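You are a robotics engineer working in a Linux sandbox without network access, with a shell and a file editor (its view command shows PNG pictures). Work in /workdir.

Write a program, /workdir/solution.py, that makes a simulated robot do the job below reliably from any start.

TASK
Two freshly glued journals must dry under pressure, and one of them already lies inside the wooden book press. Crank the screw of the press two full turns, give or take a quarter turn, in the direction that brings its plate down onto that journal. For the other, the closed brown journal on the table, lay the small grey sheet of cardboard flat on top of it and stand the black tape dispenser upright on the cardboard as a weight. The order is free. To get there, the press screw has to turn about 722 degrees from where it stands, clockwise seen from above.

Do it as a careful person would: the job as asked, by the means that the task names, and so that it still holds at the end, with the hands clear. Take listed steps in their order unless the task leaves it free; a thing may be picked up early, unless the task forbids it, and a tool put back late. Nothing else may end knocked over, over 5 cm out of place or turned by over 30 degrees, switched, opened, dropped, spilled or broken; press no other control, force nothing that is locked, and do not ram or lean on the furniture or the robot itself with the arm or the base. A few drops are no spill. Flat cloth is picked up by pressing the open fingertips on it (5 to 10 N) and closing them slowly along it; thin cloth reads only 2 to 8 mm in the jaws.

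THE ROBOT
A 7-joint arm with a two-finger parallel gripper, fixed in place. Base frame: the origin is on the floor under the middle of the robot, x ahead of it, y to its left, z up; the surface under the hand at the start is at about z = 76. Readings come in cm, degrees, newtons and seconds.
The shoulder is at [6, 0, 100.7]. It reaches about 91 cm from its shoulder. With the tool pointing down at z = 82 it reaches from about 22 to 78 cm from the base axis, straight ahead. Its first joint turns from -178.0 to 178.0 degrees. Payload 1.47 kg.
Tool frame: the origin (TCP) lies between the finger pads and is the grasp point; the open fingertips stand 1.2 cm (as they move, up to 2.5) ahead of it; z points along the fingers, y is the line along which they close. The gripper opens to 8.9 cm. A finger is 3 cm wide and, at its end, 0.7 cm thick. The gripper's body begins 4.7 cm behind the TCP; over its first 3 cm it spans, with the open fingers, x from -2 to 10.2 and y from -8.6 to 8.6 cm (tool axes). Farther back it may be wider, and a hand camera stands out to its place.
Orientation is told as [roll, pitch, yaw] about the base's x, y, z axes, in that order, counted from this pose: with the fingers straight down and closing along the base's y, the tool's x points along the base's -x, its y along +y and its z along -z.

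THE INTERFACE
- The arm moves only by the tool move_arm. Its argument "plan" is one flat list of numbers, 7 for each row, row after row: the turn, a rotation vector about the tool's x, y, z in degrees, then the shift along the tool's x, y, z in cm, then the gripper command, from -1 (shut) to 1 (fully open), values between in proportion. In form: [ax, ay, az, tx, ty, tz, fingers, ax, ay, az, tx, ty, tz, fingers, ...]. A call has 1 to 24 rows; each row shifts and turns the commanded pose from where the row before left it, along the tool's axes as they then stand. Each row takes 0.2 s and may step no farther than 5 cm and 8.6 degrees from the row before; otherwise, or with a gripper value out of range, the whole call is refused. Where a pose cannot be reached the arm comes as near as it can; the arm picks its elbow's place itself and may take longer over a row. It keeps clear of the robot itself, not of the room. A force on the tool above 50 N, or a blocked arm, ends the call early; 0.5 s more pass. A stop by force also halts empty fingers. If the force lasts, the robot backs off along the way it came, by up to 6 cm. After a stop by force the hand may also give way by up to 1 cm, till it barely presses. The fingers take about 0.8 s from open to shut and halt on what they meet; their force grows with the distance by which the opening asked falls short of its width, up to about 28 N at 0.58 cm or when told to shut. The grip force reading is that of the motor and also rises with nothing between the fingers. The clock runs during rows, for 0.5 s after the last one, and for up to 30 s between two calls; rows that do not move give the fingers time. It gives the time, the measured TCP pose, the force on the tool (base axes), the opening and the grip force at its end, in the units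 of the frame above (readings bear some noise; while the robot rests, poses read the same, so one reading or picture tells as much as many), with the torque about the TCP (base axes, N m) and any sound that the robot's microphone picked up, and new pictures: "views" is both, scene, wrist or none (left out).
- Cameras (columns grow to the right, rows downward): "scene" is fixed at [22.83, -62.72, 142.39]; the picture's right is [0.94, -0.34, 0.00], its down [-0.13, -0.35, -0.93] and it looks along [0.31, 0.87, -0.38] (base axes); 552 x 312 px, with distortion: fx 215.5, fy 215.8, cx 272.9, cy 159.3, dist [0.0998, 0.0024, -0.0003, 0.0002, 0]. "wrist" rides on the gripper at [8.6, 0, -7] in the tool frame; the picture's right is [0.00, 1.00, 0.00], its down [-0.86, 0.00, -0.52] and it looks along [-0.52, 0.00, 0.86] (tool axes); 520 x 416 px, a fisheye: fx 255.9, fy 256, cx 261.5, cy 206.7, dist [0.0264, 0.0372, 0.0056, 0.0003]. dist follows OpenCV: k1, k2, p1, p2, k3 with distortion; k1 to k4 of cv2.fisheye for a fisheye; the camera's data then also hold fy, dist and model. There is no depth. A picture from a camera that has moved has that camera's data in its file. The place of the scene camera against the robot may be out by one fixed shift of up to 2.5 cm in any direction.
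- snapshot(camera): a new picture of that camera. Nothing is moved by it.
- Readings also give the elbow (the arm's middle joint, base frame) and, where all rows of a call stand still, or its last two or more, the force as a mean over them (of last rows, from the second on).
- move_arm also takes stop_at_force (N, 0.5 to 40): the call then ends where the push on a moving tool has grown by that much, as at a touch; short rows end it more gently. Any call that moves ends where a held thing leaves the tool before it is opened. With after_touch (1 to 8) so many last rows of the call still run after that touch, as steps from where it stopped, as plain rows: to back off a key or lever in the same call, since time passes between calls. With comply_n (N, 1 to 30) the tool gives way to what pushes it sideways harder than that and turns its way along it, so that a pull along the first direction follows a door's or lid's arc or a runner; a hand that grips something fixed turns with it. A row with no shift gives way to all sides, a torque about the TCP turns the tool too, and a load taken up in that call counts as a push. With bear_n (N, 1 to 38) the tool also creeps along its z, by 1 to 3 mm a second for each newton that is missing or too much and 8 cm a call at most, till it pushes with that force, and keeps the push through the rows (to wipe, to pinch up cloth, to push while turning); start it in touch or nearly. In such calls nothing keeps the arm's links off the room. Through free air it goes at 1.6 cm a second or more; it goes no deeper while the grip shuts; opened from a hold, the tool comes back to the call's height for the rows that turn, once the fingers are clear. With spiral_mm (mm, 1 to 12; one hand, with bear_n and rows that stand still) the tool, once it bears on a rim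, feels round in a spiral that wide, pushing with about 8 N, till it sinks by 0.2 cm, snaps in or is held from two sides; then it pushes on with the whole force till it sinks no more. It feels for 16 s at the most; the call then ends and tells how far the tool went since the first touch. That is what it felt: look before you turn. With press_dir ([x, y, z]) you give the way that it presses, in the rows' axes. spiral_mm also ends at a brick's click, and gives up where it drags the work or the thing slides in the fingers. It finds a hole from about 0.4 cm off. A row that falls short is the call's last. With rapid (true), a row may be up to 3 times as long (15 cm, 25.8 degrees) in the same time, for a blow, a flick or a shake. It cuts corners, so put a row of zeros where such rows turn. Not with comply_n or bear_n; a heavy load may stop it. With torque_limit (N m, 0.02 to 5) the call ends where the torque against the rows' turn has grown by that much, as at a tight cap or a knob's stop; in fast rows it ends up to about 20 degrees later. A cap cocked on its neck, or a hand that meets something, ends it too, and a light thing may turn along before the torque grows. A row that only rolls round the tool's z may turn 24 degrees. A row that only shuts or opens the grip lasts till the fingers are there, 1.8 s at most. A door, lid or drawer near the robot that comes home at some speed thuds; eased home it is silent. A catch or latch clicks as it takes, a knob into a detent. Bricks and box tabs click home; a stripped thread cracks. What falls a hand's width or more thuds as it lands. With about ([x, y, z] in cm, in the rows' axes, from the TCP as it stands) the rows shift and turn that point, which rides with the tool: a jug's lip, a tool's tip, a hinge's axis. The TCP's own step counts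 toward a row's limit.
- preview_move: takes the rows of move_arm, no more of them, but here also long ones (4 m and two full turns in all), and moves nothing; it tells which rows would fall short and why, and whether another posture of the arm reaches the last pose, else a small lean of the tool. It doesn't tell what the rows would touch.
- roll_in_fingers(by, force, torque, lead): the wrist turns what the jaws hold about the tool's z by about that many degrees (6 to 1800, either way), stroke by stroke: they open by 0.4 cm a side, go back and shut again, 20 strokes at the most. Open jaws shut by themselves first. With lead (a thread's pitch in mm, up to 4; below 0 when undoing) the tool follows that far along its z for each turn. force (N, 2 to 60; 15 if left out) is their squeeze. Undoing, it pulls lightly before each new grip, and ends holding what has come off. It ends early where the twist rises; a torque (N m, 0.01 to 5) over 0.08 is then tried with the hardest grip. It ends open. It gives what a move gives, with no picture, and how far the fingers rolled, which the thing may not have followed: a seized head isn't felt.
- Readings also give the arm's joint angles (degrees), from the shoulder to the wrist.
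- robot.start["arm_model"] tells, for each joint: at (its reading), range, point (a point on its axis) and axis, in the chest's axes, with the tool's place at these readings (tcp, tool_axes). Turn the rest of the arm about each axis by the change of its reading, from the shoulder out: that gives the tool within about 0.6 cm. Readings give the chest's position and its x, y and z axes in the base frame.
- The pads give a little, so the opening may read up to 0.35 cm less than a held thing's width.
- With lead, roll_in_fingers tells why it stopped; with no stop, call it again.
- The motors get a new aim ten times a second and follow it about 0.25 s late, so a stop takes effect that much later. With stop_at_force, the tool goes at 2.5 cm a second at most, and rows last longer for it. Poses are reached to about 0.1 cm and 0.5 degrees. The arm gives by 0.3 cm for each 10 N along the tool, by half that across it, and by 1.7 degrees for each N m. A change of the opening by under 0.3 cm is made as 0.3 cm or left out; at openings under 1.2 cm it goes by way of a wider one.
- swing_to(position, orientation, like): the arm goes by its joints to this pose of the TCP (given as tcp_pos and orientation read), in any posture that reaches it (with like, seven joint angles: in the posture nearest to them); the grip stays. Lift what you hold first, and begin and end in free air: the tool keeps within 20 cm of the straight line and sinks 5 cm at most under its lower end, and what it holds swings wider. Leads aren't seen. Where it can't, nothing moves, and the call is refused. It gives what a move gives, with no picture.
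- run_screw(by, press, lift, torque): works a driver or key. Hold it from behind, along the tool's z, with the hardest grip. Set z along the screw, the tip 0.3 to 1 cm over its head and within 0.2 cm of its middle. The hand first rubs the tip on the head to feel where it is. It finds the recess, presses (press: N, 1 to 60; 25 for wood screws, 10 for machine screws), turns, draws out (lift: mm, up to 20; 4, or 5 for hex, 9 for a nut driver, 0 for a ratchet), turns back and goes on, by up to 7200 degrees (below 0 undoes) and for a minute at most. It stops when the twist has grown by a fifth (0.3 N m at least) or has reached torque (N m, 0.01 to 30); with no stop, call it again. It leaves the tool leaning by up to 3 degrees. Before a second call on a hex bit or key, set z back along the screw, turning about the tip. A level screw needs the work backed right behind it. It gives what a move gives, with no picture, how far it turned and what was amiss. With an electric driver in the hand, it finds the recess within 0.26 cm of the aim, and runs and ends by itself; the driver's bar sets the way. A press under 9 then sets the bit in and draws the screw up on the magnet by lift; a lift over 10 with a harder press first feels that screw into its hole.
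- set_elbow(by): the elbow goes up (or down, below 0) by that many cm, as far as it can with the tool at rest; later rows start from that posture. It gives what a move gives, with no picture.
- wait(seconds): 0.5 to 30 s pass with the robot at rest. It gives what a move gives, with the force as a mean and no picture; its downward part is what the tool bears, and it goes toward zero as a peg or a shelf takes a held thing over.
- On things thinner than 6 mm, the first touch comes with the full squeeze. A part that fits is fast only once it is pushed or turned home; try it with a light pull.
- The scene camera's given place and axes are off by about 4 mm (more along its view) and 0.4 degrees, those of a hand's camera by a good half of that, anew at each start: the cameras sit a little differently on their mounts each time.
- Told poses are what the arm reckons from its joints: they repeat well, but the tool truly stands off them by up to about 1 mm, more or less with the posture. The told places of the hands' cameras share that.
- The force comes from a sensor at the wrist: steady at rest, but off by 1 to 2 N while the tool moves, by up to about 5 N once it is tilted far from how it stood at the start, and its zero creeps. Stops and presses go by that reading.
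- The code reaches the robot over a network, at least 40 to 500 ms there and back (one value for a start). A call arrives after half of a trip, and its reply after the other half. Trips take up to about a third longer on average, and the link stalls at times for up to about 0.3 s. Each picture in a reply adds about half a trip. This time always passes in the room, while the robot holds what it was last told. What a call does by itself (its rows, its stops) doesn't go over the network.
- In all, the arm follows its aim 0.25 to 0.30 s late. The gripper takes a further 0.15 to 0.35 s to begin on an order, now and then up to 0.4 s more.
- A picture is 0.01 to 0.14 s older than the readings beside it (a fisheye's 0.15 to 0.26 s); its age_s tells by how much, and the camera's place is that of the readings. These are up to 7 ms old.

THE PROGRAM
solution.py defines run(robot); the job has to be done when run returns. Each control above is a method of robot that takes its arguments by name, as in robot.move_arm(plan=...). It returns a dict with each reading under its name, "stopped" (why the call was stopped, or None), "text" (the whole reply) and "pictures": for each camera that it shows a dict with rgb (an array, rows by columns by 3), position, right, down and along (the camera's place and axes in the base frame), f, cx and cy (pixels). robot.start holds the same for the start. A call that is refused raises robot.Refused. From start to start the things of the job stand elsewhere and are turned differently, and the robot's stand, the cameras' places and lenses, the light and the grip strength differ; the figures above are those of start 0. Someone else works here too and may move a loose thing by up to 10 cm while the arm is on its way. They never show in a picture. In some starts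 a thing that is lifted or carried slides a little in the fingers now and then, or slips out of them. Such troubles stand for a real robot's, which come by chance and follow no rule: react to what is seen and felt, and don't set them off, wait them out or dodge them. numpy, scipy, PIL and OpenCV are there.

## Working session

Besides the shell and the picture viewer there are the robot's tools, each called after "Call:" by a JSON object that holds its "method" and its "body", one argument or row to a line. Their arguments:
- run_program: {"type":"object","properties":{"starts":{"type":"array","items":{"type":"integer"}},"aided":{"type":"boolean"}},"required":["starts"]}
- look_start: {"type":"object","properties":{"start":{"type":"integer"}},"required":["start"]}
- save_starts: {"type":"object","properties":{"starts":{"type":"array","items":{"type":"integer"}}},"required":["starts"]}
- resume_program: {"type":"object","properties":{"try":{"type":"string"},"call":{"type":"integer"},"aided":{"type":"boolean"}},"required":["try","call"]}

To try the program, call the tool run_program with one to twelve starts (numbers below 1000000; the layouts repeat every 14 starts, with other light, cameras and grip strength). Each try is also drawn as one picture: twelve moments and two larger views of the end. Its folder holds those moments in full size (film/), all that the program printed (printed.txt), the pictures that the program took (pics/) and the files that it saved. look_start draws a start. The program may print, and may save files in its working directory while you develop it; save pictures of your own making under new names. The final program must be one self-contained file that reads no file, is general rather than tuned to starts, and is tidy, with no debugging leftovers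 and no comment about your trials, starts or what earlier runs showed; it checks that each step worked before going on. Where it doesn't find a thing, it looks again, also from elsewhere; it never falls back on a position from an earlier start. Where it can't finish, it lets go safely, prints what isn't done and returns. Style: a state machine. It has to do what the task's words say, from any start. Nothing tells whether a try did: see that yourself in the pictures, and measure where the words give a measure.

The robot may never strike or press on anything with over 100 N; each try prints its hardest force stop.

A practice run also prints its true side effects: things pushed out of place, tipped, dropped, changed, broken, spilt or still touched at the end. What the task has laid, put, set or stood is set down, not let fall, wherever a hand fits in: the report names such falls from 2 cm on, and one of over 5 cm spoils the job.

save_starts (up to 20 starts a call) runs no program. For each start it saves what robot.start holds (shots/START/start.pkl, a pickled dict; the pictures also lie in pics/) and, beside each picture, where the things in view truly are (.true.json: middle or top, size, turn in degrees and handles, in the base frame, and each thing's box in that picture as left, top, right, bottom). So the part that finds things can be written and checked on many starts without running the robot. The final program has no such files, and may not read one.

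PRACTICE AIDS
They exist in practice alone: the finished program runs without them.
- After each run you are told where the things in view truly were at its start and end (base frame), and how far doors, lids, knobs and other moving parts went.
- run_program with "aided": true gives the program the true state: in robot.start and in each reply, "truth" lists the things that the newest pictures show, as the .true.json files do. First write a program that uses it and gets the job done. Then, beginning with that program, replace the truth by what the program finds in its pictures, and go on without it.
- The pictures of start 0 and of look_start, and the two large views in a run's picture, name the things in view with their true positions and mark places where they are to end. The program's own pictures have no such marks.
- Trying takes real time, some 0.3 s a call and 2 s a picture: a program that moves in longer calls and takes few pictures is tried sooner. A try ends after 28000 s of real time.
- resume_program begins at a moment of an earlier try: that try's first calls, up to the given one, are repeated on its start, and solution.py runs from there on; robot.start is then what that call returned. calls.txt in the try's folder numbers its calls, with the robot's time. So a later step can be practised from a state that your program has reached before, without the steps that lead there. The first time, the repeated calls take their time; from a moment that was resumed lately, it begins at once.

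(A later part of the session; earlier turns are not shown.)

Call:
{"method": "run_program", "body": {
  "starts": [29,31,33,35,36,37,38,39],
  "aided": true
}}

```text
start 29: the program ran to its end; ended at 416 s after 169 calls; force stops 0; side effects: none; picture: runs/017_start29/film.png
truly, at the start (base frame, cm): press screw middle [79.9, 0.8, 98.9], turned to 1278.0 degrees (shut 0.0, open 2925.0); grey board middle [57.6, 38.0, 76.1], turned -89.0 degrees; sewn journal middle [43.3, 6.5, 76.9], turned -86.0 degrees; tape dispenser middle [48.2, -13.2, 79.6], turned 65.0 degrees
truly, at the end (base frame, cm): press screw middle [78.9, 0.7, 97.4], turned to 1954.5 degrees (shut 0.0, open 2925.0); grey board middle [43.1, 6.7, 78.3], turned -86.0 degrees; sewn journal middle [43.4, 6.6, 76.9], turned -86.0 degrees; tape dispenser middle [41.3, 6.9, 82.0], turned -176.0 degrees; brown journal front board middle [43.4, 6.5, 78.1], turned to -0.0 degrees (shut 0.0, open 175.0)
truly, parts that move: press screw turns from 0 (shut) to 2925 (open) degrees: 1278 at the start, 1275.8 to 1954.5 on the way, 1954.5 at the end; brown journal front board turns from 0 (shut) to 175 (open) degrees: -0 at the start, -0 to -0 on the way, -0 at the end; press platen slides from 0 (shut) to 65 (open) mm: 28.4 at the start, 28.4 to 43.4 on the way, 43.4 at the end; fifth signature turns from 0 (shut) to 175 (open) degrees: -0 at the start, -0 to -0 on the way, -0 at the end; fourth signature turns from 0 (shut) to 175 (open) degrees: -0 at the start, -0 to -0 on the way, -0 at the end; third signature turns from 0 (shut) to 175 (open) degrees: -0 at the start, -0 to -0 on the way, -0 at the end; second signature turns from 0 (shut) to 175 (open) degrees: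 -0 at the start, -0 to -0 on the way, -0 at the end
LAY_CARD: injected card drop
SET_DISPENSER: injected dispenser drop
Done: the screw went 677 degrees, and the brown journal is weighted.

start 31: the program ran to its end; ended at 403 s after 189 calls; force stops 0; side effects: none; picture: runs/017_start31/film.png
truly, at the start (base frame, cm): press screw middle [74.9, -4.2, 98.9], turned to 1278.0 degrees (shut 0.0, open 2925.0); grey board middle [50.3, 28.8, 76.1], turned 78.0 degrees; sewn journal middle [45.6, 7.9, 76.9], turned -173.0 degrees; tape dispenser middle [30.6, -13.2, 79.6], turned 70.0 degrees; brown journal front board middle [45.6, 7.9, 78.1], turned to -0.0 degrees (shut 0.0, open 175.0)
truly, at the end (base frame, cm): press screw middle [74.0, -4.2, 97.4], turned to 1959.1 degrees (shut 0.0, open 2925.0); grey board middle [45.8, 8.3, 78.3], turned 6.0 degrees; sewn journal middle [45.7, 7.9, 76.9], turned -173.0 degrees; tape dispenser middle [46.3, 6.5, 82.0], turned 95.0 degrees; brown journal front board middle [45.6, 7.9, 78.1], turned to -0.0 degrees (shut 0.0, open 175.0)
truly, parts that move: press screw turns from 0 (shut) to 2925 (open) degrees: 1278 at the start, 1278 to 1959.1 on the way, 1959.1 at the end; brown journal front board turns from 0 (shut) to 175 (open) degrees: -0 at the start, -0 to -0 on the way, -0 at the end; press platen slides from 0 (shut) to 65 (open) mm: 28.4 at the start, 28.4 to 43.5 on the way, 43.5 at the end; fifth signature turns from 0 (shut) to 175 (open) degrees: -0 at the start, -0 to -0 on the way, -0 at the end; fourth signature turns from 0 (shut) to 175 (open) degrees: -0 at the start, -0 to -0 on the way, -0 at the end; second signature turns from 0 (shut) to 175 (open) degrees: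 -0 at the start, -0 to -0 on the way, -0 at the end; third signature turns from 0 (shut) to 175 (open) degrees: -0 at the start, -0 to -0 on the way, -0 at the end; cover spine turns from 90 (shut) to 0 (open) degrees: -0 at the start, -0 to -0 on the way, -0 at the end
LAY_CARD: injected card drop
SET_DISPENSER: injected dispenser drop
Done: the screw went 681 degrees, and the brown journal is weighted.

start 33: the program ran to its end; ended at 443 s after 207 calls; force stops 0; side effects: none; picture: runs/017_start33/film.png
truly, at the start (base frame, cm): press screw middle [79.9, 0.8, 98.9], turned to 1278.0 degrees (shut 0.0, open 2925.0); grey board middle [55.9, 39.2, 76.1], turned -70.0 degrees; sewn journal middle [36.5, 7.2, 76.9], turned 92.0 degrees; tape dispenser middle [38.0, -14.2, 79.6], turned 4.0 degrees
truly, at the end (base frame, cm): press screw middle [78.9, 0.7, 97.4], turned to 1954.2 degrees (shut 0.0, open 2925.0); grey board middle [36.6, 7.3, 78.3], turned -87.0 degrees; sewn journal middle [36.5, 7.3, 76.9], turned 93.0 degrees; tape dispenser middle [36.5, 7.4, 82.0], turned 3.0 degrees; brown journal front board middle [36.5, 7.4, 78.1], turned to -0.0 degrees (shut 0.0, open 175.0)
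truly, parts that move: press screw turns from 0 (shut) to 2925 (open) degrees: 1278 at the start, 1278 to 1954.2 on the way, 1954.2 at the end; brown journal front board turns from 0 (shut) to 175 (open) degrees: -0 at the start, -0 to -0 on the way, -0 at the end; press platen slides from 0 (shut) to 65 (open) mm: 28.4 at the start, 28.4 to 43.4 on the way, 43.4 at the end; fifth signature turns from 0 (shut) to 175 (open) degrees: -0 at the start, -0 to -0 on the way, -0 at the end; fourth signature turns from 0 (shut) to 175 (open) degrees: -0 at the start, -0 to -0 on the way, -0 at the end; third signature turns from 0 (shut) to 175 (open) degrees: -0 at the start, -0 to -0 on the way, -0 at the end; second signature turns from 0 (shut) to 175 (open) degrees: -0 at the start, -0 to -0 on the way, -0 at the end
LAY_CARD: injected card drop
SET_DISPENSER: injected dispenser drop
Done: the screw went 676 degrees, and the brown journal is weighted.

start 35: the program ran to its end; ended at 319 s after 141 calls; force stops 0; side effects: none; picture: runs/017_start35/film.png
truly, at the start (base frame, cm): press screw middle [74.9, -4.2, 98.9], turned to 1278.0 degrees (shut 0.0, open 2925.0); grey board middle [53.8, 33.1, 76.1], turned -93.0 degrees; sewn journal middle [29.9, 8.5, 76.9], turned -6.0 degrees; tape dispenser middle [31.2, -11.0, 79.6], turned -12.0 degrees
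truly, at the end (base frame, cm): press screw middle [74.0, -4.2, 97.4], turned to 1957.6 degrees (shut 0.0, open 2925.0); grey board middle [30.3, 8.4, 78.3], turned 175.0 degrees; sewn journal middle [29.9, 8.5, 76.9], turned -6.0 degrees; tape dispenser middle [30.6, 9.6, 82.0], turned 85.0 degrees; brown journal front board middle [30.0, 8.5, 78.1], turned to -0.0 degrees (shut 0.0, open 175.0)
truly, parts that move: press screw turns from 0 (shut) to 2925 (open) degrees: 1278 at the start, 1278 to 1957.6 on the way, 1957.6 at the end; brown journal front board turns from 0 (shut) to 175 (open) degrees: -0 at the start, -0 to -0 on the way, -0 at the end; press platen slides from 0 (shut) to 65 (open) mm: 28.4 at the start, 28.4 to 43.5 on the way, 43.5 at the end; fifth signature turns from 0 (shut) to 175 (open) degrees: -0 at the start, -0 to -0 on the way, -0 at the end; fourth signature turns from 0 (shut) to 175 (open) degrees: -0 at the start, -0 to -0 on the way, -0 at the end; third signature turns from 0 (shut) to 175 (open) degrees: -0 at the start, -0 to -0 on the way, -0 at the end; second signature turns from 0 (shut) to 175 (open) degrees: -0 at the start, -0 to -0 on the way, -0 at the end
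LAY_CARD: injected card drop
SET_DISPENSER: injected dispenser drop
Done: the screw went 680 degrees, and the brown journal is weighted.

start 36: the program ran to its end; ended at 366 s after 164 calls; force stops 0; side effects: none; picture: runs/017_start36/film.png
truly, at the start (base frame, cm): press screw middle [74.9, 0.8, 98.9], turned to 1278.0 degrees (shut 0.0, open 2925.0); grey board middle [51.6, 37.5, 76.1], turned -70.0 degrees; sewn journal middle [35.2, 19.4, 76.9], turned 87.0 degrees; tape dispenser middle [38.1, -10.5, 79.6], turned -18.0 degrees
truly, at the end (base frame, cm): press screw middle [73.9, 0.7, 97.4], turned to 1954.0 degrees (shut 0.0, open 2925.0); grey board middle [35.4, 19.9, 78.3], turned -93.0 degrees; sewn journal middle [35.2, 19.4, 76.9], turned 87.0 degrees; tape dispenser middle [35.2, 20.0, 82.0], turned -4.0 degrees; brown journal front board middle [35.2, 19.5, 78.1], turned to -0.0 degrees (shut 0.0, open 175.0)
truly, parts that move: press screw turns from 0 (shut) to 2925 (open) degrees: 1278 at the start, 1278 to 1954 on the way, 1954 at the end; brown journal front board turns from 0 (shut) to 175 (open) degrees: -0 at the start, -0 to -0 on the way, -0 at the end; press platen slides from 0 (shut) to 65 (open) mm: 28.4 at the start, 28.4 to 43.4 on the way, 43.4 at the end; fifth signature turns from 0 (shut) to 175 (open) degrees: -0 at the start, -0 to -0 on the way, -0 at the end; fourth signature turns from 0 (shut) to 175 (open) degrees: -0 at the start, -0 to -0 on the way, -0 at the end; second signature turns from 0 (shut) to 175 (open) degrees: -0 at the start, -0 to -0 on the way, -0 at the end; third signature turns from 0 (shut) to 175 (open) degrees: -0 at the start, -0 to -0 on the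 way, -0 at the end; cover spine turns from 90 (shut) to 0 (open) degrees: -0 at the start, -0 to -0 on the way, -0 at the end
LAY_CARD: injected card drop
SET_DISPENSER: injected dispenser drop
TAKE_DISPENSER: the dispenser is not held at its middle
Done: the screw went 676 degrees, and the brown journal is weighted.

start 37: the program ran to its end; ended at 344 s after 141 calls; force stops 0; side effects: none; picture: runs/017_start37/film.png
truly, at the start (base frame, cm): press screw middle [79.9, -9.2, 98.9], turned to 1278.0 degrees (shut 0.0, open 2925.0); grey board middle [56.9, 20.1, 76.1], turned 6.0 degrees; sewn journal middle [48.0, -1.0, 76.9], turned -90.0 degrees; tape dispenser middle [36.0, -20.4, 79.6], turned 1.0 degrees
truly, at the end (base frame, cm): press screw middle [78.9, -9.3, 97.4], turned to 1953.4 degrees (shut 0.0, open 2925.0); grey board middle [48.3, -0.8, 78.3], turned -89.0 degrees; sewn journal middle [47.9, -0.9, 76.9], turned -90.0 degrees; tape dispenser middle [48.2, -0.8, 82.0], turned 2.0 degrees; brown journal front board middle [47.9, -1.0, 78.1], turned to -0.0 degrees (shut 0.0, open 175.0)
truly, parts that move: press screw turns from 0 (shut) to 2925 (open) degrees: 1278 at the start, 1278 to 1953.4 on the way, 1953.4 at the end; brown journal front board turns from 0 (shut) to 175 (open) degrees: -0 at the start, -0 to -0 on the way, -0 at the end; press platen slides from 0 (shut) to 65 (open) mm: 28.4 at the start, 28.4 to 43.4 on the way, 43.4 at the end; fifth signature turns from 0 (shut) to 175 (open) degrees: -0 at the start, -0 to -0 on the way, -0 at the end; fourth signature turns from 0 (shut) to 175 (open) degrees: -0 at the start, -0 to -0 on the way, -0 at the end; third signature turns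 from 0 (shut) to 175 (open) degrees: -0 at the start, -0 to -0 on the way, -0 at the end; second signature turns from 0 (shut) to 175 (open) degrees: -0 at the start, -0 to -0 on the way, -0 at the end
LAY_CARD: injected card drop
SET_DISPENSER: injected dispenser drop
Done: the screw went 677 degrees, and the brown journal is weighted.

start 38: the program ran to its end; ended at 384 s after 180 calls; force stops 0; side effects: none; picture: runs/017_start38/film.png
truly, at the start (base frame, cm): press screw middle [74.9, 0.8, 98.9], turned to 1278.0 degrees (shut 0.0, open 2925.0); grey board middle [54.1, 32.8, 76.1], turned 174.0 degrees; sewn journal middle [28.7, 18.1, 76.9], turned 85.0 degrees; tape dispenser middle [41.7, -7.6, 79.6], turned -42.0 degrees
truly, at the end (base frame, cm): press screw middle [73.9, 0.8, 97.4], turned to 1955.7 degrees (shut 0.0, open 2925.0); grey board middle [28.1, 18.0, 78.3], turned 85.0 degrees; sewn journal middle [28.6, 18.2, 76.9], turned 85.0 degrees; tape dispenser middle [29.2, 17.9, 82.0], turned -5.0 degrees; brown journal front board middle [28.6, 18.3, 78.1], turned to -0.0 degrees (shut 0.0, open 175.0)
truly, parts that move: press screw turns from 0 (shut) to 2925 (open) degrees: 1278 at the start, 1278 to 1955.7 on the way, 1955.7 at the end; brown journal front board turns from 0 (shut) to 175 (open) degrees: -0 at the start, -0 to -0 on the way, -0 at the end; press platen slides from 0 (shut) to 65 (open) mm: 28.4 at the start, 28.4 to 43.5 on the way, 43.5 at the end; fifth signature turns from 0 (shut) to 175 (open) degrees: -0 at the start, -0 to -0 on the way, -0 at the end; fourth signature turns from 0 (shut) to 175 (open) degrees: -0 at the start, -0 to -0 on the way, -0 at the end;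 second signature turns from 0 (shut) to 175 (open) degrees: -0 at the start, -0 to -0 on the way, -0 at the end; third signature turns from 0 (shut) to 175 (open) degrees: -0 at the start, -0 to -0 on the way, -0 at the end; cover spine turns from 90 (shut) to 0 (open) degrees: -0 at the start, -0 to -0 on the way, -0 at the end
LAY_CARD: injected card drop
SET_DISPENSER: injected dispenser drop
Done: the screw went 678 degrees, and the brown journal is weighted.

start 39: the program ran to its end; ended at 392 s after 183 calls; force stops 0; side effects: none; picture: runs/017_start39/film.png
truly, at the start (base frame, cm): press screw middle [74.9, -4.2, 98.9], turned to 1278.0 degrees (shut 0.0, open 2925.0); grey board middle [52.4, 25.1, 76.1], turned -54.0 degrees; sewn journal middle [43.0, 4.0, 76.9], turned -90.0 degrees; tape dispenser middle [37.4, -9.3, 79.6], turned 3.0 degrees
truly, at the end (base frame, cm): press screw middle [74.0, -4.2, 97.4], turned to 1957.0 degrees (shut 0.0, open 2925.0); grey board middle [42.7, 3.7, 78.3], turned 91.0 degrees; sewn journal middle [43.0, 4.1, 76.9], turned -90.0 degrees; tape dispenser middle [42.9, 3.8, 82.0], turned 1.0 degrees; brown journal front board middle [43.0, 4.0, 78.1], turned to -0.0 degrees (shut 0.0, open 175.0)
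truly, parts that move: press screw turns from 0 (shut) to 2925 (open) degrees: 1278 at the start, 1278 to 1957 on the way, 1957 at the end; brown journal front board turns from 0 (shut) to 175 (open) degrees: -0 at the start, -0 to -0 on the way, -0 at the end; press platen slides from 0 (shut) to 65 (open) mm: 28.4 at the start, 28.4 to 43.5 on the way, 43.5 at the end; fifth signature turns from 0 (shut) to 175 (open) degrees: -0 at the start, -0 to -0 on the way, -0 at the end; fourth signature turns from 0 (shut) to 175 (open) degrees: -0 at the start, -0 to -0 on the way, -0 at the end; third signature turns from 0 (shut) to 175 (open) degrees: -0 at the start, -0 to -0 on the way, -0 at the end; second signature turns from 0 (shut) to 175 (open) degrees: -0 at the start, -0 to -0 on the way, -0 at the end
LAY_CARD: injected card drop
SET_DISPENSER: injected dispenser drop
Done: the screw went 680 degrees, and the brown journal is weighted.
```

```bash
cd /workdir && ls && wc -l src/*.py && cat src/3_job.py
```

```text
__pycache__
dev
pics
runs
shots
solution.py
src
src_bak1
start0
  371 src/1_vision.py
  149 src/2_arm.py
  698 src/3_job.py
 1218 total


# ------------------------------------------------------------------ planning

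OVERHANG = 3.1                      # how far the cardboard is slid past the desk's edge
EDGE_SPOTS = (47, 44, 50, 53, 56)   # y at which the hand gets in beside the robot's stand, best first
TURNING_RADIUS = 18.0               # of the tightest curve on which it follows the fingertips
CAMERA_SHADOW = lattice(np.arange(4.0, 13.1, 1.5), span(4.5, 1.5), [0.0])
KNUCKLE_SHADOW = patch((6.0, 18.0), step=1.5)


def edge_frame(edge, y):
    """The point of the desk's edge at y, and the direction into the desk."""
    offset, slope = edge
    return np.array([offset + slope * y, y, DESK_Z]), angle_of([1.0, -slope])


def card_depth(card, heading):
    """The cardboard's extent along heading, which runs along one of its sides."""
    return CARD_SIZE[0] if abs(wrap(card.yaw - heading, 180)) < 45 else CARD_SIZE[1]


def laying_heading(journal, depth=None):
    """The way the hand points to lay the cardboard square on the journal.

    The hand comes round the robot from the left, where it takes the cardboard.
    Once that is held, its depth along the fingers fixes the journal's axis.
    """
    wanted = min(outward(journal.point) - 90, -80)
    if depth is None:
        return wanted + wrap(journal.yaw - wanted, 90)
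    return wanted + wrap(journal.yaw + (0 if depth == CARD_SIZE[0] else 90) - wanted, 180)


class Clutter:
    """A map of what lies on the desk, as a cost for passing over each spot."""

    CELL = 0.5
    CORNER = np.array([5.0, -45.0])
    SHAPE = (170, 260)

    def __init__(self, views, edge, card, solids):
        cells = lattice(np.arange(self.SHAPE[0]), np.arange(self.SHAPE[1]), [0.0]) * self.CELL
        points = (cells + at_height(self.CORNER, DESK_Z)).reshape(*self.SHAPE, 3)
        samples = [view.sample(points, WOOD) for view in views]
        bare = np.any([like * seen > 0.25 for like, seen in samples], axis=0)
        bare |= card.gap(CARD_SIZE, points) < 0.8
        bare |= points[..., 0] < edge[0] + edge[1] * points[..., 1] + 1.5
        blobs, _ = ndimage.label(~bare)
        larger_than_stain = np.bincount(blobs.ravel()) * self.CELL ** 2 > 4.0
        self.cost = self._near(~bare & larger_than_stain[blobs])
        for place, size in solids:
            self.cost += 5.0 * self._near(place.gap(size, points) < 0)

    def _near(self, taken):
        return np.clip(1.0 - ndimage.distance_transform_edt(~taken) * self.CELL / 2.5, 0.0, 1.0) ** 2

    def under(self, shape, poses):
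        """For each pose, the mean cost under the shape's points."""
        cells = (placed(shape, poses)[..., :2] - self.CORNER) / self.CELL
        return ndimage.map_coordinates(self.cost, [cells[..., 0], cells[..., 1]], order=0, cval=1.0).mean(axis=1)

    def along(self, shape, starts, ends):
        """For each pair of poses, the cost of sliding the shape from one to the other."""
        costs = [self.under(shape, starts + share * (ends - starts)) for share in np.linspace(0.1, 1.0, 10)]
        return np.max(costs, axis=0) + np.mean(costs, axis=0)


def edge_pose(edge, y, yaw, overhang):
    """The pose of the cardboard, turned by yaw, that juts so far over the desk's edge at y."""
    point, inward = edge_frame(edge, y)
    depth = card_depth(Place(point, yaw, 1.0), inward)
    return np.array([*(point + (depth / 2 - overhang) * unit(inward)), yaw])


def plan_slide(card, edge, yaw, clutter):
    """Poses that lead the cardboard past the clutter to the desk's edge, turned to yaw, and over it.

    Fingertips can turn the cardboard only while it slides, so the turn is spread over the way.
    """
    shape = outline(CARD_SIZE)
    start = np.array([*at_height(card.point, DESK_Z), card.yaw])
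    spots = lattice(np.arange(20.0, 64.0, 2.5), np.arange(20.0, 66.0, 2.5), [DESK_Z], np.linspace(card.yaw, yaw, 5))
    spots = spots[spots[:, 0] > edge[0] + edge[1] * spots[:, 1] + 7.0]

    def leg_cost(starts, ends):
        length = np.linalg.norm((ends - starts)[:, :2], axis=1)
        too_short = np.maximum(TURNING_RADIUS * np.radians(np.abs((ends - starts)[:, 3])) - length, 0.0)
        return length + 4 * too_short + 300 * clutter.along(shape, starts, ends)

    to_spot = leg_cost(start, spots)
    plans = []
    for rank, y in enumerate(EDGE_SPOTS):
        brink = edge_pose(edge, y, yaw, -1.0)
        cost = to_spot + leg_cost(spots, brink) + 1.5 * rank
        plans.append((cost.min(), [spots[cost.argmin()], brink, edge_pose(edge, y, yaw, OVERHANG)]))
    return min(plans, key=lambda plan: plan[0])[1]


def pressing_heading(card, route, clutter, headings):
    """Of the headings, the one that keeps the hand clearest and the wrist least twisted."""
    poses = np.array([[*card.point, card.yaw], *route])
    outwards = np.array([outward(pose) for pose in poses])

    def cost(heading):
        twists = wrap(heading - outwards[0]) + poses[:, 3] - card.yaw - (outwards - outwards[0])
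        hand = np.column_stack([poses[:, :3], outwards + twists])
        crowding = sum(np.sum(clutter.under(shape, hand[0])) + np.sum(clutter.along(shape, hand[:-1], hand[1:])) / 6
                       for shape in (CAMERA_SHADOW, KNUCKLE_SHADOW))
        return crowding + 0.3 * (np.abs(twists).max() / 110) ** 6 + 0.001 * np.abs(twists).max()

    return min(headings, key=cost)


def carrying_route(start, goal, journal, press):
    """Places that lead the dispenser from start to goal, each with the hand's heading as its yaw.

    It passes the journal's edge end first: should it slip there, it does not tip over.
    """
    places = [start, goal]
    offset = max((np.abs(journal.local(place.point)) / JOURNAL_SIZE for place in places), key=np.max)
    if offset.max() > 0.5:
        across = journal.yaw + 90 * np.argmax(offset)
        places = [start, start._replace(yaw=across), goal._replace(yaw=across), goal]

    def options(place):
        nearest = outward(place.point) + wrap(place.yaw - outward(place.point), 180)
        return [place._replace(yaw=nearest + turn) for turn in (-180, 0, 180)]

    def cost(route):
        total = np.sum(np.abs(np.diff([place.yaw for place in route]))) / 90
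        for place in route:
            total += (abs(place.yaw - outward(place.point)) / 110) ** 6
            if press is not None:
                total += 10 * np.mean(press.gap(PRESS_SIZE, place.spread(CAMERA_SHADOW)) < 0)
        return total

    return min(product(*map(options, places)), key=cost)


# ----------------------------------------------------------------------- job

TURN_GOAL = 722.0
TURN_TOLERANCE = 75.0
SNUG_FORCE = 8.0                    # on the handle, once the plate bears on the journal
PRESS_FORCE = 6.0                   # of the fingertips on the cardboard
TOUCHING = 0.4                      # a thing that seems to overlap the journal by more rests on it
CARD_CREEP = 0.8                    # it slides ahead by this much as it is let down

JOURNAL_Z = DESK_Z + JOURNAL_HEIGHT
STACK_Z = JOURNAL_Z + CARD_THICKNESS
CLEAR_Z = DESK_Z + 21.0             # the hand passes over all loose things here
EYE_Z = DESK_Z + 32.0
GRIP_HEIGHT = 3.0                   # of the TCP over the dispenser's foot
DISPENSER_BOX = np.vstack([outline(DISPENSER_SIZE + 0.4, z) for z in (0.0, 5.0)] + [outline((13.0, 2.0), 7.2)])

SURVEY_SPOTS = [np.array(spot, float) for spot in ((42, 12, 120), (40, -12, 116), (40, 36, 116), (52, 14, 118))]
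SURVEY_AXES = from_above(0, 5)
REST = (SURVEY_SPOTS[0], SURVEY_AXES)
PRESS_SPOTS = [np.array(spot, float) for spot in ((60, 0, 122), (56, -22, 122), (56, 22, 122))]
SIDE_GRIP_POSTURE = [86, 25, 14, 112, -72, 105, 50]


class State(Enum):
    SURVEY = auto()
    READ_CRANK = auto()
    TURN_CRANK = auto()
    INSPECT_STACK = auto()
    APPROACH_CARD = auto()
    SLIDE_CARD = auto()
    PULL_CARD_OFF = auto()
    CENTRE_CARD = auto()
    TAKE_CARD = auto()
    LAY_CARD = auto()
    TAKE_DISPENSER = auto()
    SET_DISPENSER = auto()
    RECOVER = auto()
    FINISH = auto()


PRESS_STATES = (State.SURVEY, State.READ_CRANK, State.TURN_CRANK)
MAX_VISITS = {State.INSPECT_STACK: 24, State.APPROACH_CARD: 16, State.RECOVER: 20}
DEFAULT_MAX_VISITS = 8


class Job:
    """The state machine. Each state has a method of its name that returns the next state."""

    def __init__(self, robot):
        self.robot = robot
        self.arm = Arm(robot)
        self.edge = self.press = self.crank = None
        self.journal = self.card = self.dispenser = None
        self.by_journal = (None, None)      # the cardboard and the dispenser, if last seen there
        self.views = []                     # of the desk round the cardboard
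        self.parking = None                 # where the dispenser stood on the desk
        self.destination = None             # where the dispenser is to go
        self.grasp = None                   # how the thing in the jaws lies in them
        self.turned = 0.0
        self.pressed = self.weighted = False
        self.resume = State.READ_CRANK      # where the work is taken up after trouble

    def run(self):
        state, visits = State.SURVEY, Counter()
        while state is not State.FINISH:
            at_press = state in PRESS_STATES
            if state is not State.RECOVER:
                self.resume = State.READ_CRANK if at_press else State.INSPECT_STACK
            visits[state] += 1
            if visits[state] > MAX_VISITS.get(state, DEFAULT_MAX_VISITS):
                state = State.INSPECT_STACK if at_press else State.FINISH
                continue
            try:
                state = getattr(self, state.name.lower())()
            except (Trouble, self.robot.Refused) as trouble:
                print(f"{state.name}: {trouble}")
                state = State.RECOVER
        self.finish()

    def recover(self):
        """State: get clear after a step that did not work."""
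        self.withdraw()
        return self.resume

    def finish(self):
        """State: get clear and tell how the job stands."""
        try:
            self.withdraw()
        except (Trouble, self.robot.Refused) as trouble:
            print(f"The hand did not get back to its resting place: {trouble}")
        if not self.pressed:
            print(f"Not done: two turns of the press screw (it went about {self.turned:.0f} degrees).")
        if not self.weighted:
            print("Not done: the cardboard on the brown journal with the tape dispenser on it.")
        if self.pressed and self.weighted:
            print(f"Done: the screw went {self.turned:.0f} degrees, and the brown journal is weighted.")

    def withdraw(self):
        """Set down whatever is held, let go and bring the hand up into free air."""
        arm = self.arm
        if arm.holding:
            arm.feel(arm.position - 8.0 * UP, force=3.0)
        if abs(arm.axes[2, 1]) > 0.5:       # one finger is over the other
            arm.release(3.0)
            arm.move(arm.position - 4.0 * arm.axes[:, 2], step=0.6)
        else:
            arm.release(max(arm.jaws, 8.0))
        near_press = self.press is not None and level_distance(arm.position, self.press.point) < 16.0
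        arm.rise(DESK_Z + 42.0 if near_press else CLEAR_Z + 3.0)
        arm.swing(*REST)
        arm.grip(JAWS_OPEN)

    def unwind(self):
        """Bring the hand over all loose things and, by way of the resting place, the elbow up."""
        self.arm.rise(CLEAR_Z)
        if self.arm.twisted:
            self.arm.move(*REST)
            self.arm.swing(*REST)

    # Looking

    def survey(self):
        """State: get a first idea of the desk and the loose things."""
        self.arm.swing(*REST)
        for view, spot in self.wide_views():
            self.edge = self.edge or find_desk_edge(view, np.arange(25.0, 70.0))
            self.journal = self.journal or find(view, JOURNAL, JOURNAL_Z, spot, ANYWHERE)
            self.card = self.card or self.sight_card(view, spot, ANYWHERE)
            self.dispenser = self.dispenser or self.sight_dispenser(view, spot, ANYWHERE)
            if self.edge and self.journal and self.card and self.dispenser:
                break
        return State.READ_CRANK

    def wide_views(self):
        """Views of the desk from high up, from one spot after another."""
        self.unwind()
        for spot in SURVEY_SPOTS:
            self.arm.move(spot, SURVEY_AXES)
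            yield self.arm.look(), spot

    def look_over(self, point):
        self.unwind()
        return self.arm.look_down(at_height(point, EYE_Z))

    def on_journal(self, place):
        return self.journal.gap(JOURNAL_SIZE, place.point) < 0

    def overlap(self, place, size):
        """How far a thing reaches over the journal (below zero if it is clear of it)."""
        return -self.journal.gap(JOURNAL_SIZE, place.spread(patch(size))).min() if self.journal else -np.inf

    def lift(self, place, size):
        """How far the journal raises the middle of a thing that lies or leans on it."""
        overlap = self.overlap(place, size)
        if overlap < TOUCHING:
            return 0.0
        outside = max(self.journal.gap(JOURNAL_SIZE, place.point), 0.0)
        return JOURNAL_HEIGHT * (overlap + outside) / (overlap + 2 * outside)

    def sight(self, view, model, size, z, centre, reach):
        """The Place of a loose thing, which lies at z unless the journal raises it, or None."""
        place = find(view, model, z, centre, reach) or find(view, model, z + JOURNAL_HEIGHT, centre, reach)
        if place is None:
            return None
        z += self.lift(place, size)
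        return place if np.isclose(z, place.point[2]) else find(view, model, z, place.point, 3.0)

    def sight_card(self, view, centre, reach=NEARBY, model=CARD):
        return self.sight(view, model, CARD_SIZE, DESK_Z + CARD_THICKNESS, centre, reach)

    def sight_dispenser(self, view, centre, reach=NEARBY):
        return self.sight(view, DISPENSER, DISPENSER_SIZE, DESK_Z, centre, reach)

    def sight_journal(self, view, centre, reach=NEARBY):
        """The journal's Place or None. What lies on or by it is noted and left out of the view."""
        dispenser = self.sight_dispenser(view, centre, reach)
        if dispenser is not None:
            view.hide(dispenser.spread(DISPENSER_BOX))
        if dispenser is not None and self.overlap(dispenser, DISPENSER_SIZE) > TOUCHING:
            card = find(view, COVERED_CARD, STACK_Z, self.journal.point, 5.0)
        else:
            card = self.sight_card(view, centre, reach)
        if card is not None:
            view.hide(card.spread(outline(CARD_SIZE + 0.4)))
        journal = find(view, JOURNAL, JOURNAL_Z, centre, reach)
        self.journal, self.by_journal = journal or self.journal, (card, dispenser)
        return journal

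    def journal_has_moved(self):
        """Whether bare desk shows where the journal lay."""
< truncated lines 346-413 >
...es)
                if arm.feel(position, force=6.0, step=0.5):
                    raise Trouble("the fingers met something over the handle")
            arm.move(position, axes)
            if not 1.6 < arm.grip(1.3) < 3.0:
                raise Trouble("the handle is not between the fingers")
            arm.grip(2.8)
            end = max(middle - 90, last)
            while free and angle > end + 3:
                angles = np.linspace(angle, end, int((angle - end) / 7.6) + 2)[1:]
                arm.follow([pose(a, middle) for a in angles], stop_at_force=SNUG_FORCE)
                gained = angle - middle - wrap(angle_of(arm.position - hub) - middle)
                angle, free = angle - gained, gained > 4 or angle - gained <= end + 3
                self.turned += gained
                self.crank = self.crank._replace(yaw=angle)
        arm.grip(7.0)
        arm.rise(DESK_Z + 42.0)
        arm.grip(JAWS_OPEN)
        return State.READ_CRANK

    # The brown journal

    def inspect_stack(self):
        """State: see what lies on the brown journal and choose the next step."""
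        self.weighted = False
        self.locate(self.sight_journal, self.journal, "brown journal")
        card, dispenser = self.by_journal
        self.card, self.dispenser = card or self.card, dispenser or self.dispenser
        loaded = dispenser is not None and self.overlap(dispenser, DISPENSER_SIZE) > TOUCHING
        if card is not None and level_distance(card.point, self.journal.point) < (2.4 if loaded else 1.6):
            self.weighted = loaded and np.all(np.abs(card.local(dispenser.point)) < (2.6, 1.8))
            self.destination = card
            return State.FINISH if self.weighted else State.TAKE_DISPENSER
        self.destination = self.parking
        return State.TAKE_DISPENSER if loaded else State.APPROACH_CARD

    # The cardboard

    def approach_card(self):
        """State: find the cardboard and choose what to do with it where it lies."""
        self.card, view = self.locate(self.sight_card, self.card, "cardboard")
        self.views = [view]
        if self.on_journal(self.card):
            return State.CENTRE_CARD
        if self.overlap(self.card, CARD_SIZE) > TOUCHING:
            return State.PULL_CARD_OFF
        return State.SLIDE_CARD

    def clutter(self, *solids):
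        tall = [(self.dispenser, DISPENSER_SIZE), (self.press, PRESS_SIZE)]
        return Clutter(self.views, self.edge, self.card, [solid for solid in (*tall, *solids) if solid[0]])

    def press_card(self, point, heading, opening):
        """Set the fingertips on the cardboard at point, unless it is no longer there."""
        arm, expected = self.arm, self.card
        axes = from_above(heading)

        def confirm():
            card = self.sight_card(arm.look(), expected.point, model=SHADED_CARD)
            self.card = card or self.card
            if card is None or level_distance(card.point, expected.point) > 1.5:
                arm.rise(CLEAR_Z)
                return False
            return True

        arm.grip(opening)
        arm.travel([(at_height(point, CLEAR_Z - 4.0), axes), (at_height(point, DESK_Z + 9.0), axes)])
        if not confirm():
            return False
        arm.feel(at_height(point, STACK_Z + fingertip_lead(opening) + 0.7), force=4.0, step=0.5)
        touched = arm.feel(at_height(point, DESK_Z + fingertip_lead(opening) - 0.8), force=3.0)
        if not touched or arm.position[2] - fingertip_lead(opening) > STACK_Z + 0.6:
            raise Trouble("the fingertips did not come down on the cardboard")
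        return confirm()

    def drag_card(self, route, step=1.5):
        """Bear on the cardboard, lead it through the poses and see where it has got to."""
        arm, card = self.arm, self.card
        hand = np.array([[*card.local(arm.position), 0.0]])
        heading, yaw = angle_of(arm.axes[:, 0]), card.yaw
        poses = []
        for pose in route:
            turn = wrap(pose[3] - yaw, 180)
            heading, yaw = heading + turn, yaw + turn
            poses.append((at_height(placed(hand, [*pose[:3], yaw])[0, 0], arm.position[2]), from_above(heading)))
        if not (arm.hold(3, bear_n=PRESS_FORCE) and arm.follow(poses, step, turn=5.0, bear_n=PRESS_FORCE)):
            raise Trouble(arm.reading["stopped"])
        card = self.sight_card(arm.look(), route[-1], model=SHADED_CARD)
        self.card = card or Place(route[-1][:3], yaw, 0.0)
        return card is not None and level_distance(card.point, route[-1]) < 3 and abs(wrap(card.yaw - yaw, 180)) < 20

    def leave_card(self):
        self.arm.move(self.arm.position + 1.5 * UP, step=0.4)

    def slide_card(self):
        """State: slide the cardboard till one side juts over the desk's edge."""
        if self.edge is None:
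            self.survey()
        if self.edge is None:
            raise Trouble("the desk's edge is not to be seen")
        brink = edge_pose(self.edge, EDGE_SPOTS[0], self.card.yaw, 0.0)
        self.views.append(self.look_over((self.card.point + brink[:3]) / 2))
        inward = edge_frame(self.edge, 0.0)[1]
        yaw = self.card.yaw + wrap(inward + self.journal.yaw - laying_heading(self.journal) - self.card.yaw, 180)
        route = plan_slide(self.card, self.edge, yaw, self.clutter((self.journal, JOURNAL_SIZE)))
        heading = pressing_heading(self.card, route, self.clutter(), self.card.yaw + mirrored([60, 75, 90, 105, 120]))
        if not self.press_card(self.card.point, heading, JAWS_OPEN):
            return State.APPROACH_CARD
        if self.drag_card(route[:-1]):
            self.drag_card(route[-1:])
        self.leave_card()
        return State.TAKE_CARD

    def pull_card_off(self):
        """State: drag cardboard that leans on the journal back down onto the desk."""
        offset = self.journal.local(self.card.point)
        axis = int(np.argmax(np.abs(offset) - JOURNAL_SIZE / 2))
        away = self.journal.yaw + 90 * axis + (0 if offset[axis] > 0 else 180)
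        distance = self.overlap(self.card, CARD_SIZE) + 3.0
        route = [np.array([*(self.card.point + distance * unit(away)), self.card.yaw])]
        heading = pressing_heading(self.card, route, self.clutter(), [away, away + 180])
        if self.press_card(self.card.point + 1.5 * unit(away), heading, opening=4.0):
            self.drag_card(route, step=0.3)
            self.leave_card()
        return State.INSPECT_STACK

    def centre_card(self):
        """State: slide cardboard that lies askew on the journal to its middle."""
        yaw = self.card.yaw + wrap(self.journal.yaw - self.card.yaw, 180)
        route = [np.array([*self.journal.point, yaw])]
        inward = at_height(self.journal.point - self.card.point, 0.0)
        point = self.card.point + inward * min(1.0, 2.0 / (np.linalg.norm(inward) + 1e-6))
        heading = pressing_heading(self.card, route, self.clutter(), np.arange(0.0, 360.0, 15.0))
        if self.press_card(point, heading, opening=4.0):
            self.drag_card(route, step=0.6)
            self.leave_card()
        return State.INSPECT_STACK

    def take_card(self):
        """State: take the jutting side of the cardboard by its faces."""
        arm = self.arm
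        card, view = self.locate(self.sight_card, self.card, "cardboard")
        self.card = card
        view.hide(card.spread(outline(CARD_SIZE + 2.0)))
        self.edge = find_desk_edge(view, card.point[1] + span(24.0, 1.0)) or self.edge
        rim, inward = edge_frame(self.edge, card.point[1])
        heading = inward + wrap(card.yaw - inward, 90)
        depth, ahead = card_depth(card, heading), unit(heading)
        side = card.point - depth / 2 * ahead
        overhang = (rim - side) @ unit(inward)
        if overhang < 2.0 or abs(heading - inward) > 12:
            return State.APPROACH_CARD

        axes = from_side(heading)
        outside = side - 6.0 * ahead
        arm.grip(3.0)
        arm.swing(at_height(card.point, CLEAR_Z), axes, SIDE_GRIP_POSTURE)
        arm.move(at_height(outside, DESK_Z + 13.0), axes)
        seen = find(arm.look(), CARD, card.point[2], card.point, NEARBY)
        if seen is not None and level_distance(seen.point, card.point) > 2.5:
            self.card = seen
            raise Trouble("the cardboard is no longer where it was left")
        arm.move(outside, axes, step=2.5)
        bite = min(overhang - 0.6, 2.6)
        if arm.feel(side + (bite - fingertip_lead(0.0)) * ahead, force=4.0, step=0.4, axes=axes):
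            arm.move(arm.position - 0.5 * ahead)
        if not arm.take(0.1, 0.6):
            raise Trouble("the cardboard is not between the fingers")
        self.grasp = (heading, depth, (side - arm.position) @ ahead + depth)
        return State.LAY_CARD

    def lay_card(self):
        """State: carry the cardboard low to the journal, set its far side down, then lower it flat."""
        arm = self.arm
        first, depth, reach = self.grasp
        dip, carry_z = 24.0, JOURNAL_Z + 1.2

        def pose(far_side, heading, angle=dip):
            axes = from_side(heading, angle)
            return far_side - reach * axes[:, 2], axes

        def carry(poses):
            arm.travel(poses, step=2.0, turn=5.0)
            if not arm.holding:
                raise Trouble("the cardboard slipped out of the fingers")

        def aim():
            heading = laying_heading(self.journal, depth)
            return at_height(self.journal.point + (depth / 2 - CARD_CREEP) * unit(heading), carry_z), heading

        start = at_height(arm.position + reach * unit(first), DESK_Z + 0.8)
        carry([pose(start, first, angle) for angle in np.linspace(0.0, dip, 6)])
        start[2] = carry_z
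        goal, heading = aim()
        carry([pose(start + share * (goal - start), first + share * (heading - first))
               for share in np.linspace(0.0, 1.0, 10)])
        if self.journal_has_moved():
            carry([pose(goal + 12.0 * UP, heading, 45.0)])
            self.journal = find(arm.look(), JOURNAL, JOURNAL_Z, self.journal.point, NEARBY) or self.journal
            goal, heading = aim()
            carry([pose(goal, heading)])
        arm.feel(pose(at_height(goal, JOURNAL_Z - 0.2), heading)[0], force=2.0, step=0.12)
        self.lower_card(at_height(goal, JOURNAL_Z), heading, depth, dip, depth - reach)
        self.withdraw()
        return State.INSPECT_STACK

    def lower_card(self, far_side, heading, depth, dip, inset):
        """Let the near side of the cardboard ride down on the lower finger, then draw that out."""
        arm, opening = self.arm, 3.0

        def pose(slope, angle):
            axes = from_side(heading, angle)
            near_side = far_side - depth * from_side(heading, slope)[:, 2]
            return near_side + inset * axes[:, 2] + opening / 2 * axes[:, 1], axes

        arm.release(1.5)
        arm.move(pose(dip - 2, dip + 4)[0], from_side(heading, dip + 4), step=0.5, jaws=opening)
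        lowest = np.degrees(np.arcsin((0.8 + (inset + fingertip_lead(opening)) * np.sin(np.radians(45))) / depth))
        stages = zip(np.linspace(dip - 2, lowest, 6), np.linspace(dip + 4, 45, 6))
        if not arm.follow([pose(slope, angle) for slope, angle in stages], stop_at_force=5.0):
            arm.move(arm.position + 0.3 * UP)
        arm.move(arm.position - 3.5 * unit(heading), step=0.3)

    # The dispenser

    def hover_over_dispenser(self):
        """Bring the open hand over the dispenser, even if that is moved; returns its route."""
        arm = self.arm
        self.dispenser, _ = self.locate(self.sight_dispenser, self.dispenser, "tape dispenser")
        arm.grip(8.2)
        for _ in range(4):
            aim, *onward = carrying_route(self.dispenser, self.destination, self.journal, self.press)
            hover = aim.point + 11.0 * UP
            midway = (angle_of(arm.axes[:, 0]) + aim.yaw) / 2
            arm.travel([((arm.position + hover) / 2, from_above(midway)), (hover, from_above(aim.yaw))])
            seen = self.sight_dispenser(arm.look(), aim.point)
            if seen is None:
                break
            self.dispenser = seen
            if level_distance(seen.point, aim.point) < 1.5 and abs(wrap(seen.yaw - aim.yaw, 180)) < 6:
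                return [seen._replace(yaw=aim.yaw), *onward]
        raise Trouble("the dispenser is not where it was seen")

    def take_dispenser(self):
        """State: grip the dispenser across its middle and take up its weight."""
        arm = self.arm
        if self.destination is None:
            raise Trouble("there is no place for the dispenser")
        route = self.hover_over_dispenser()
        place, tilt = route[0], 0.0
        if self.overlap(place, DISPENSER_SIZE) < 0:
            self.parking = place
        elif not self.on_journal(place):
            ahead, behind = self.journal.gap(JOURNAL_SIZE, place.spread(lattice([0.5, -0.5], [0.0], [0.0])))
            tilt = np.degrees((behind - ahead) * (place.point[2] - DESK_Z) / (DISPENSER_SIZE[0] / 2))
        axes = from_above(place.yaw, tilt)
        arm.move(place.point - 10.0 * axes[:, 2], axes)
        if arm.feel(place.point - GRIP_HEIGHT * axes[:, 2], force=5.0, step=0.5):
            if arm.position[2] > place.point[2] + GRIP_HEIGHT + 1.5:
                raise Trouble("the fingers met something over the dispenser")
            arm.move(arm.position + 0.8 * UP)
        empty = arm.load()
        if not arm.take(4.6, 6.6):
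            raise Trouble("the dispenser is not squarely between the fingers")
        height = arm.position[2] - place.point[2]
        arm.move(arm.position + 1.0 * UP, step=0.3)
        force, torque = np.subtract(arm.load(), empty)
        if force[2] > -2.5:
            raise Trouble("the dispenser did not come up")
        if abs(100 * (torque @ axes[:, 1]) / force[2]) > 3.0:
            raise Trouble("the dispenser is not held at its middle")
        self.grasp = (route, height)
        return State.SET_DISPENSER

    def set_dispenser(self):
        """State: carry the dispenser low to its destination and stand it there."""
        arm = self.arm
        route, height = self.grasp

        def carry(places):
            arm.travel([(at_height(place.point, STACK_Z + height + 1.5), from_above(place.yaw))
                        for place in places], step=2.0)
            if not arm.holding:
                raise Trouble("the dispenser slipped out of the fingers")

        carry(route)
        if self.journal_has_moved():
            route = route[::-1]
            carry(route)
        if not arm.feel(at_height(route[-1].point, DESK_Z + height - 1.0), force=5.0, step=0.15):
            raise Trouble("the dispenser found nothing to stand on")
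        if arm.holding:
            arm.hold(6, bear_n=4.0)
        arm.release(8.2)
        self.dispenser = route[-1]
        arm.move(arm.position + 7.0 * UP, step=1.5)
        return State.INSPECT_STACK


def run(robot):
    Job(robot).run()
```

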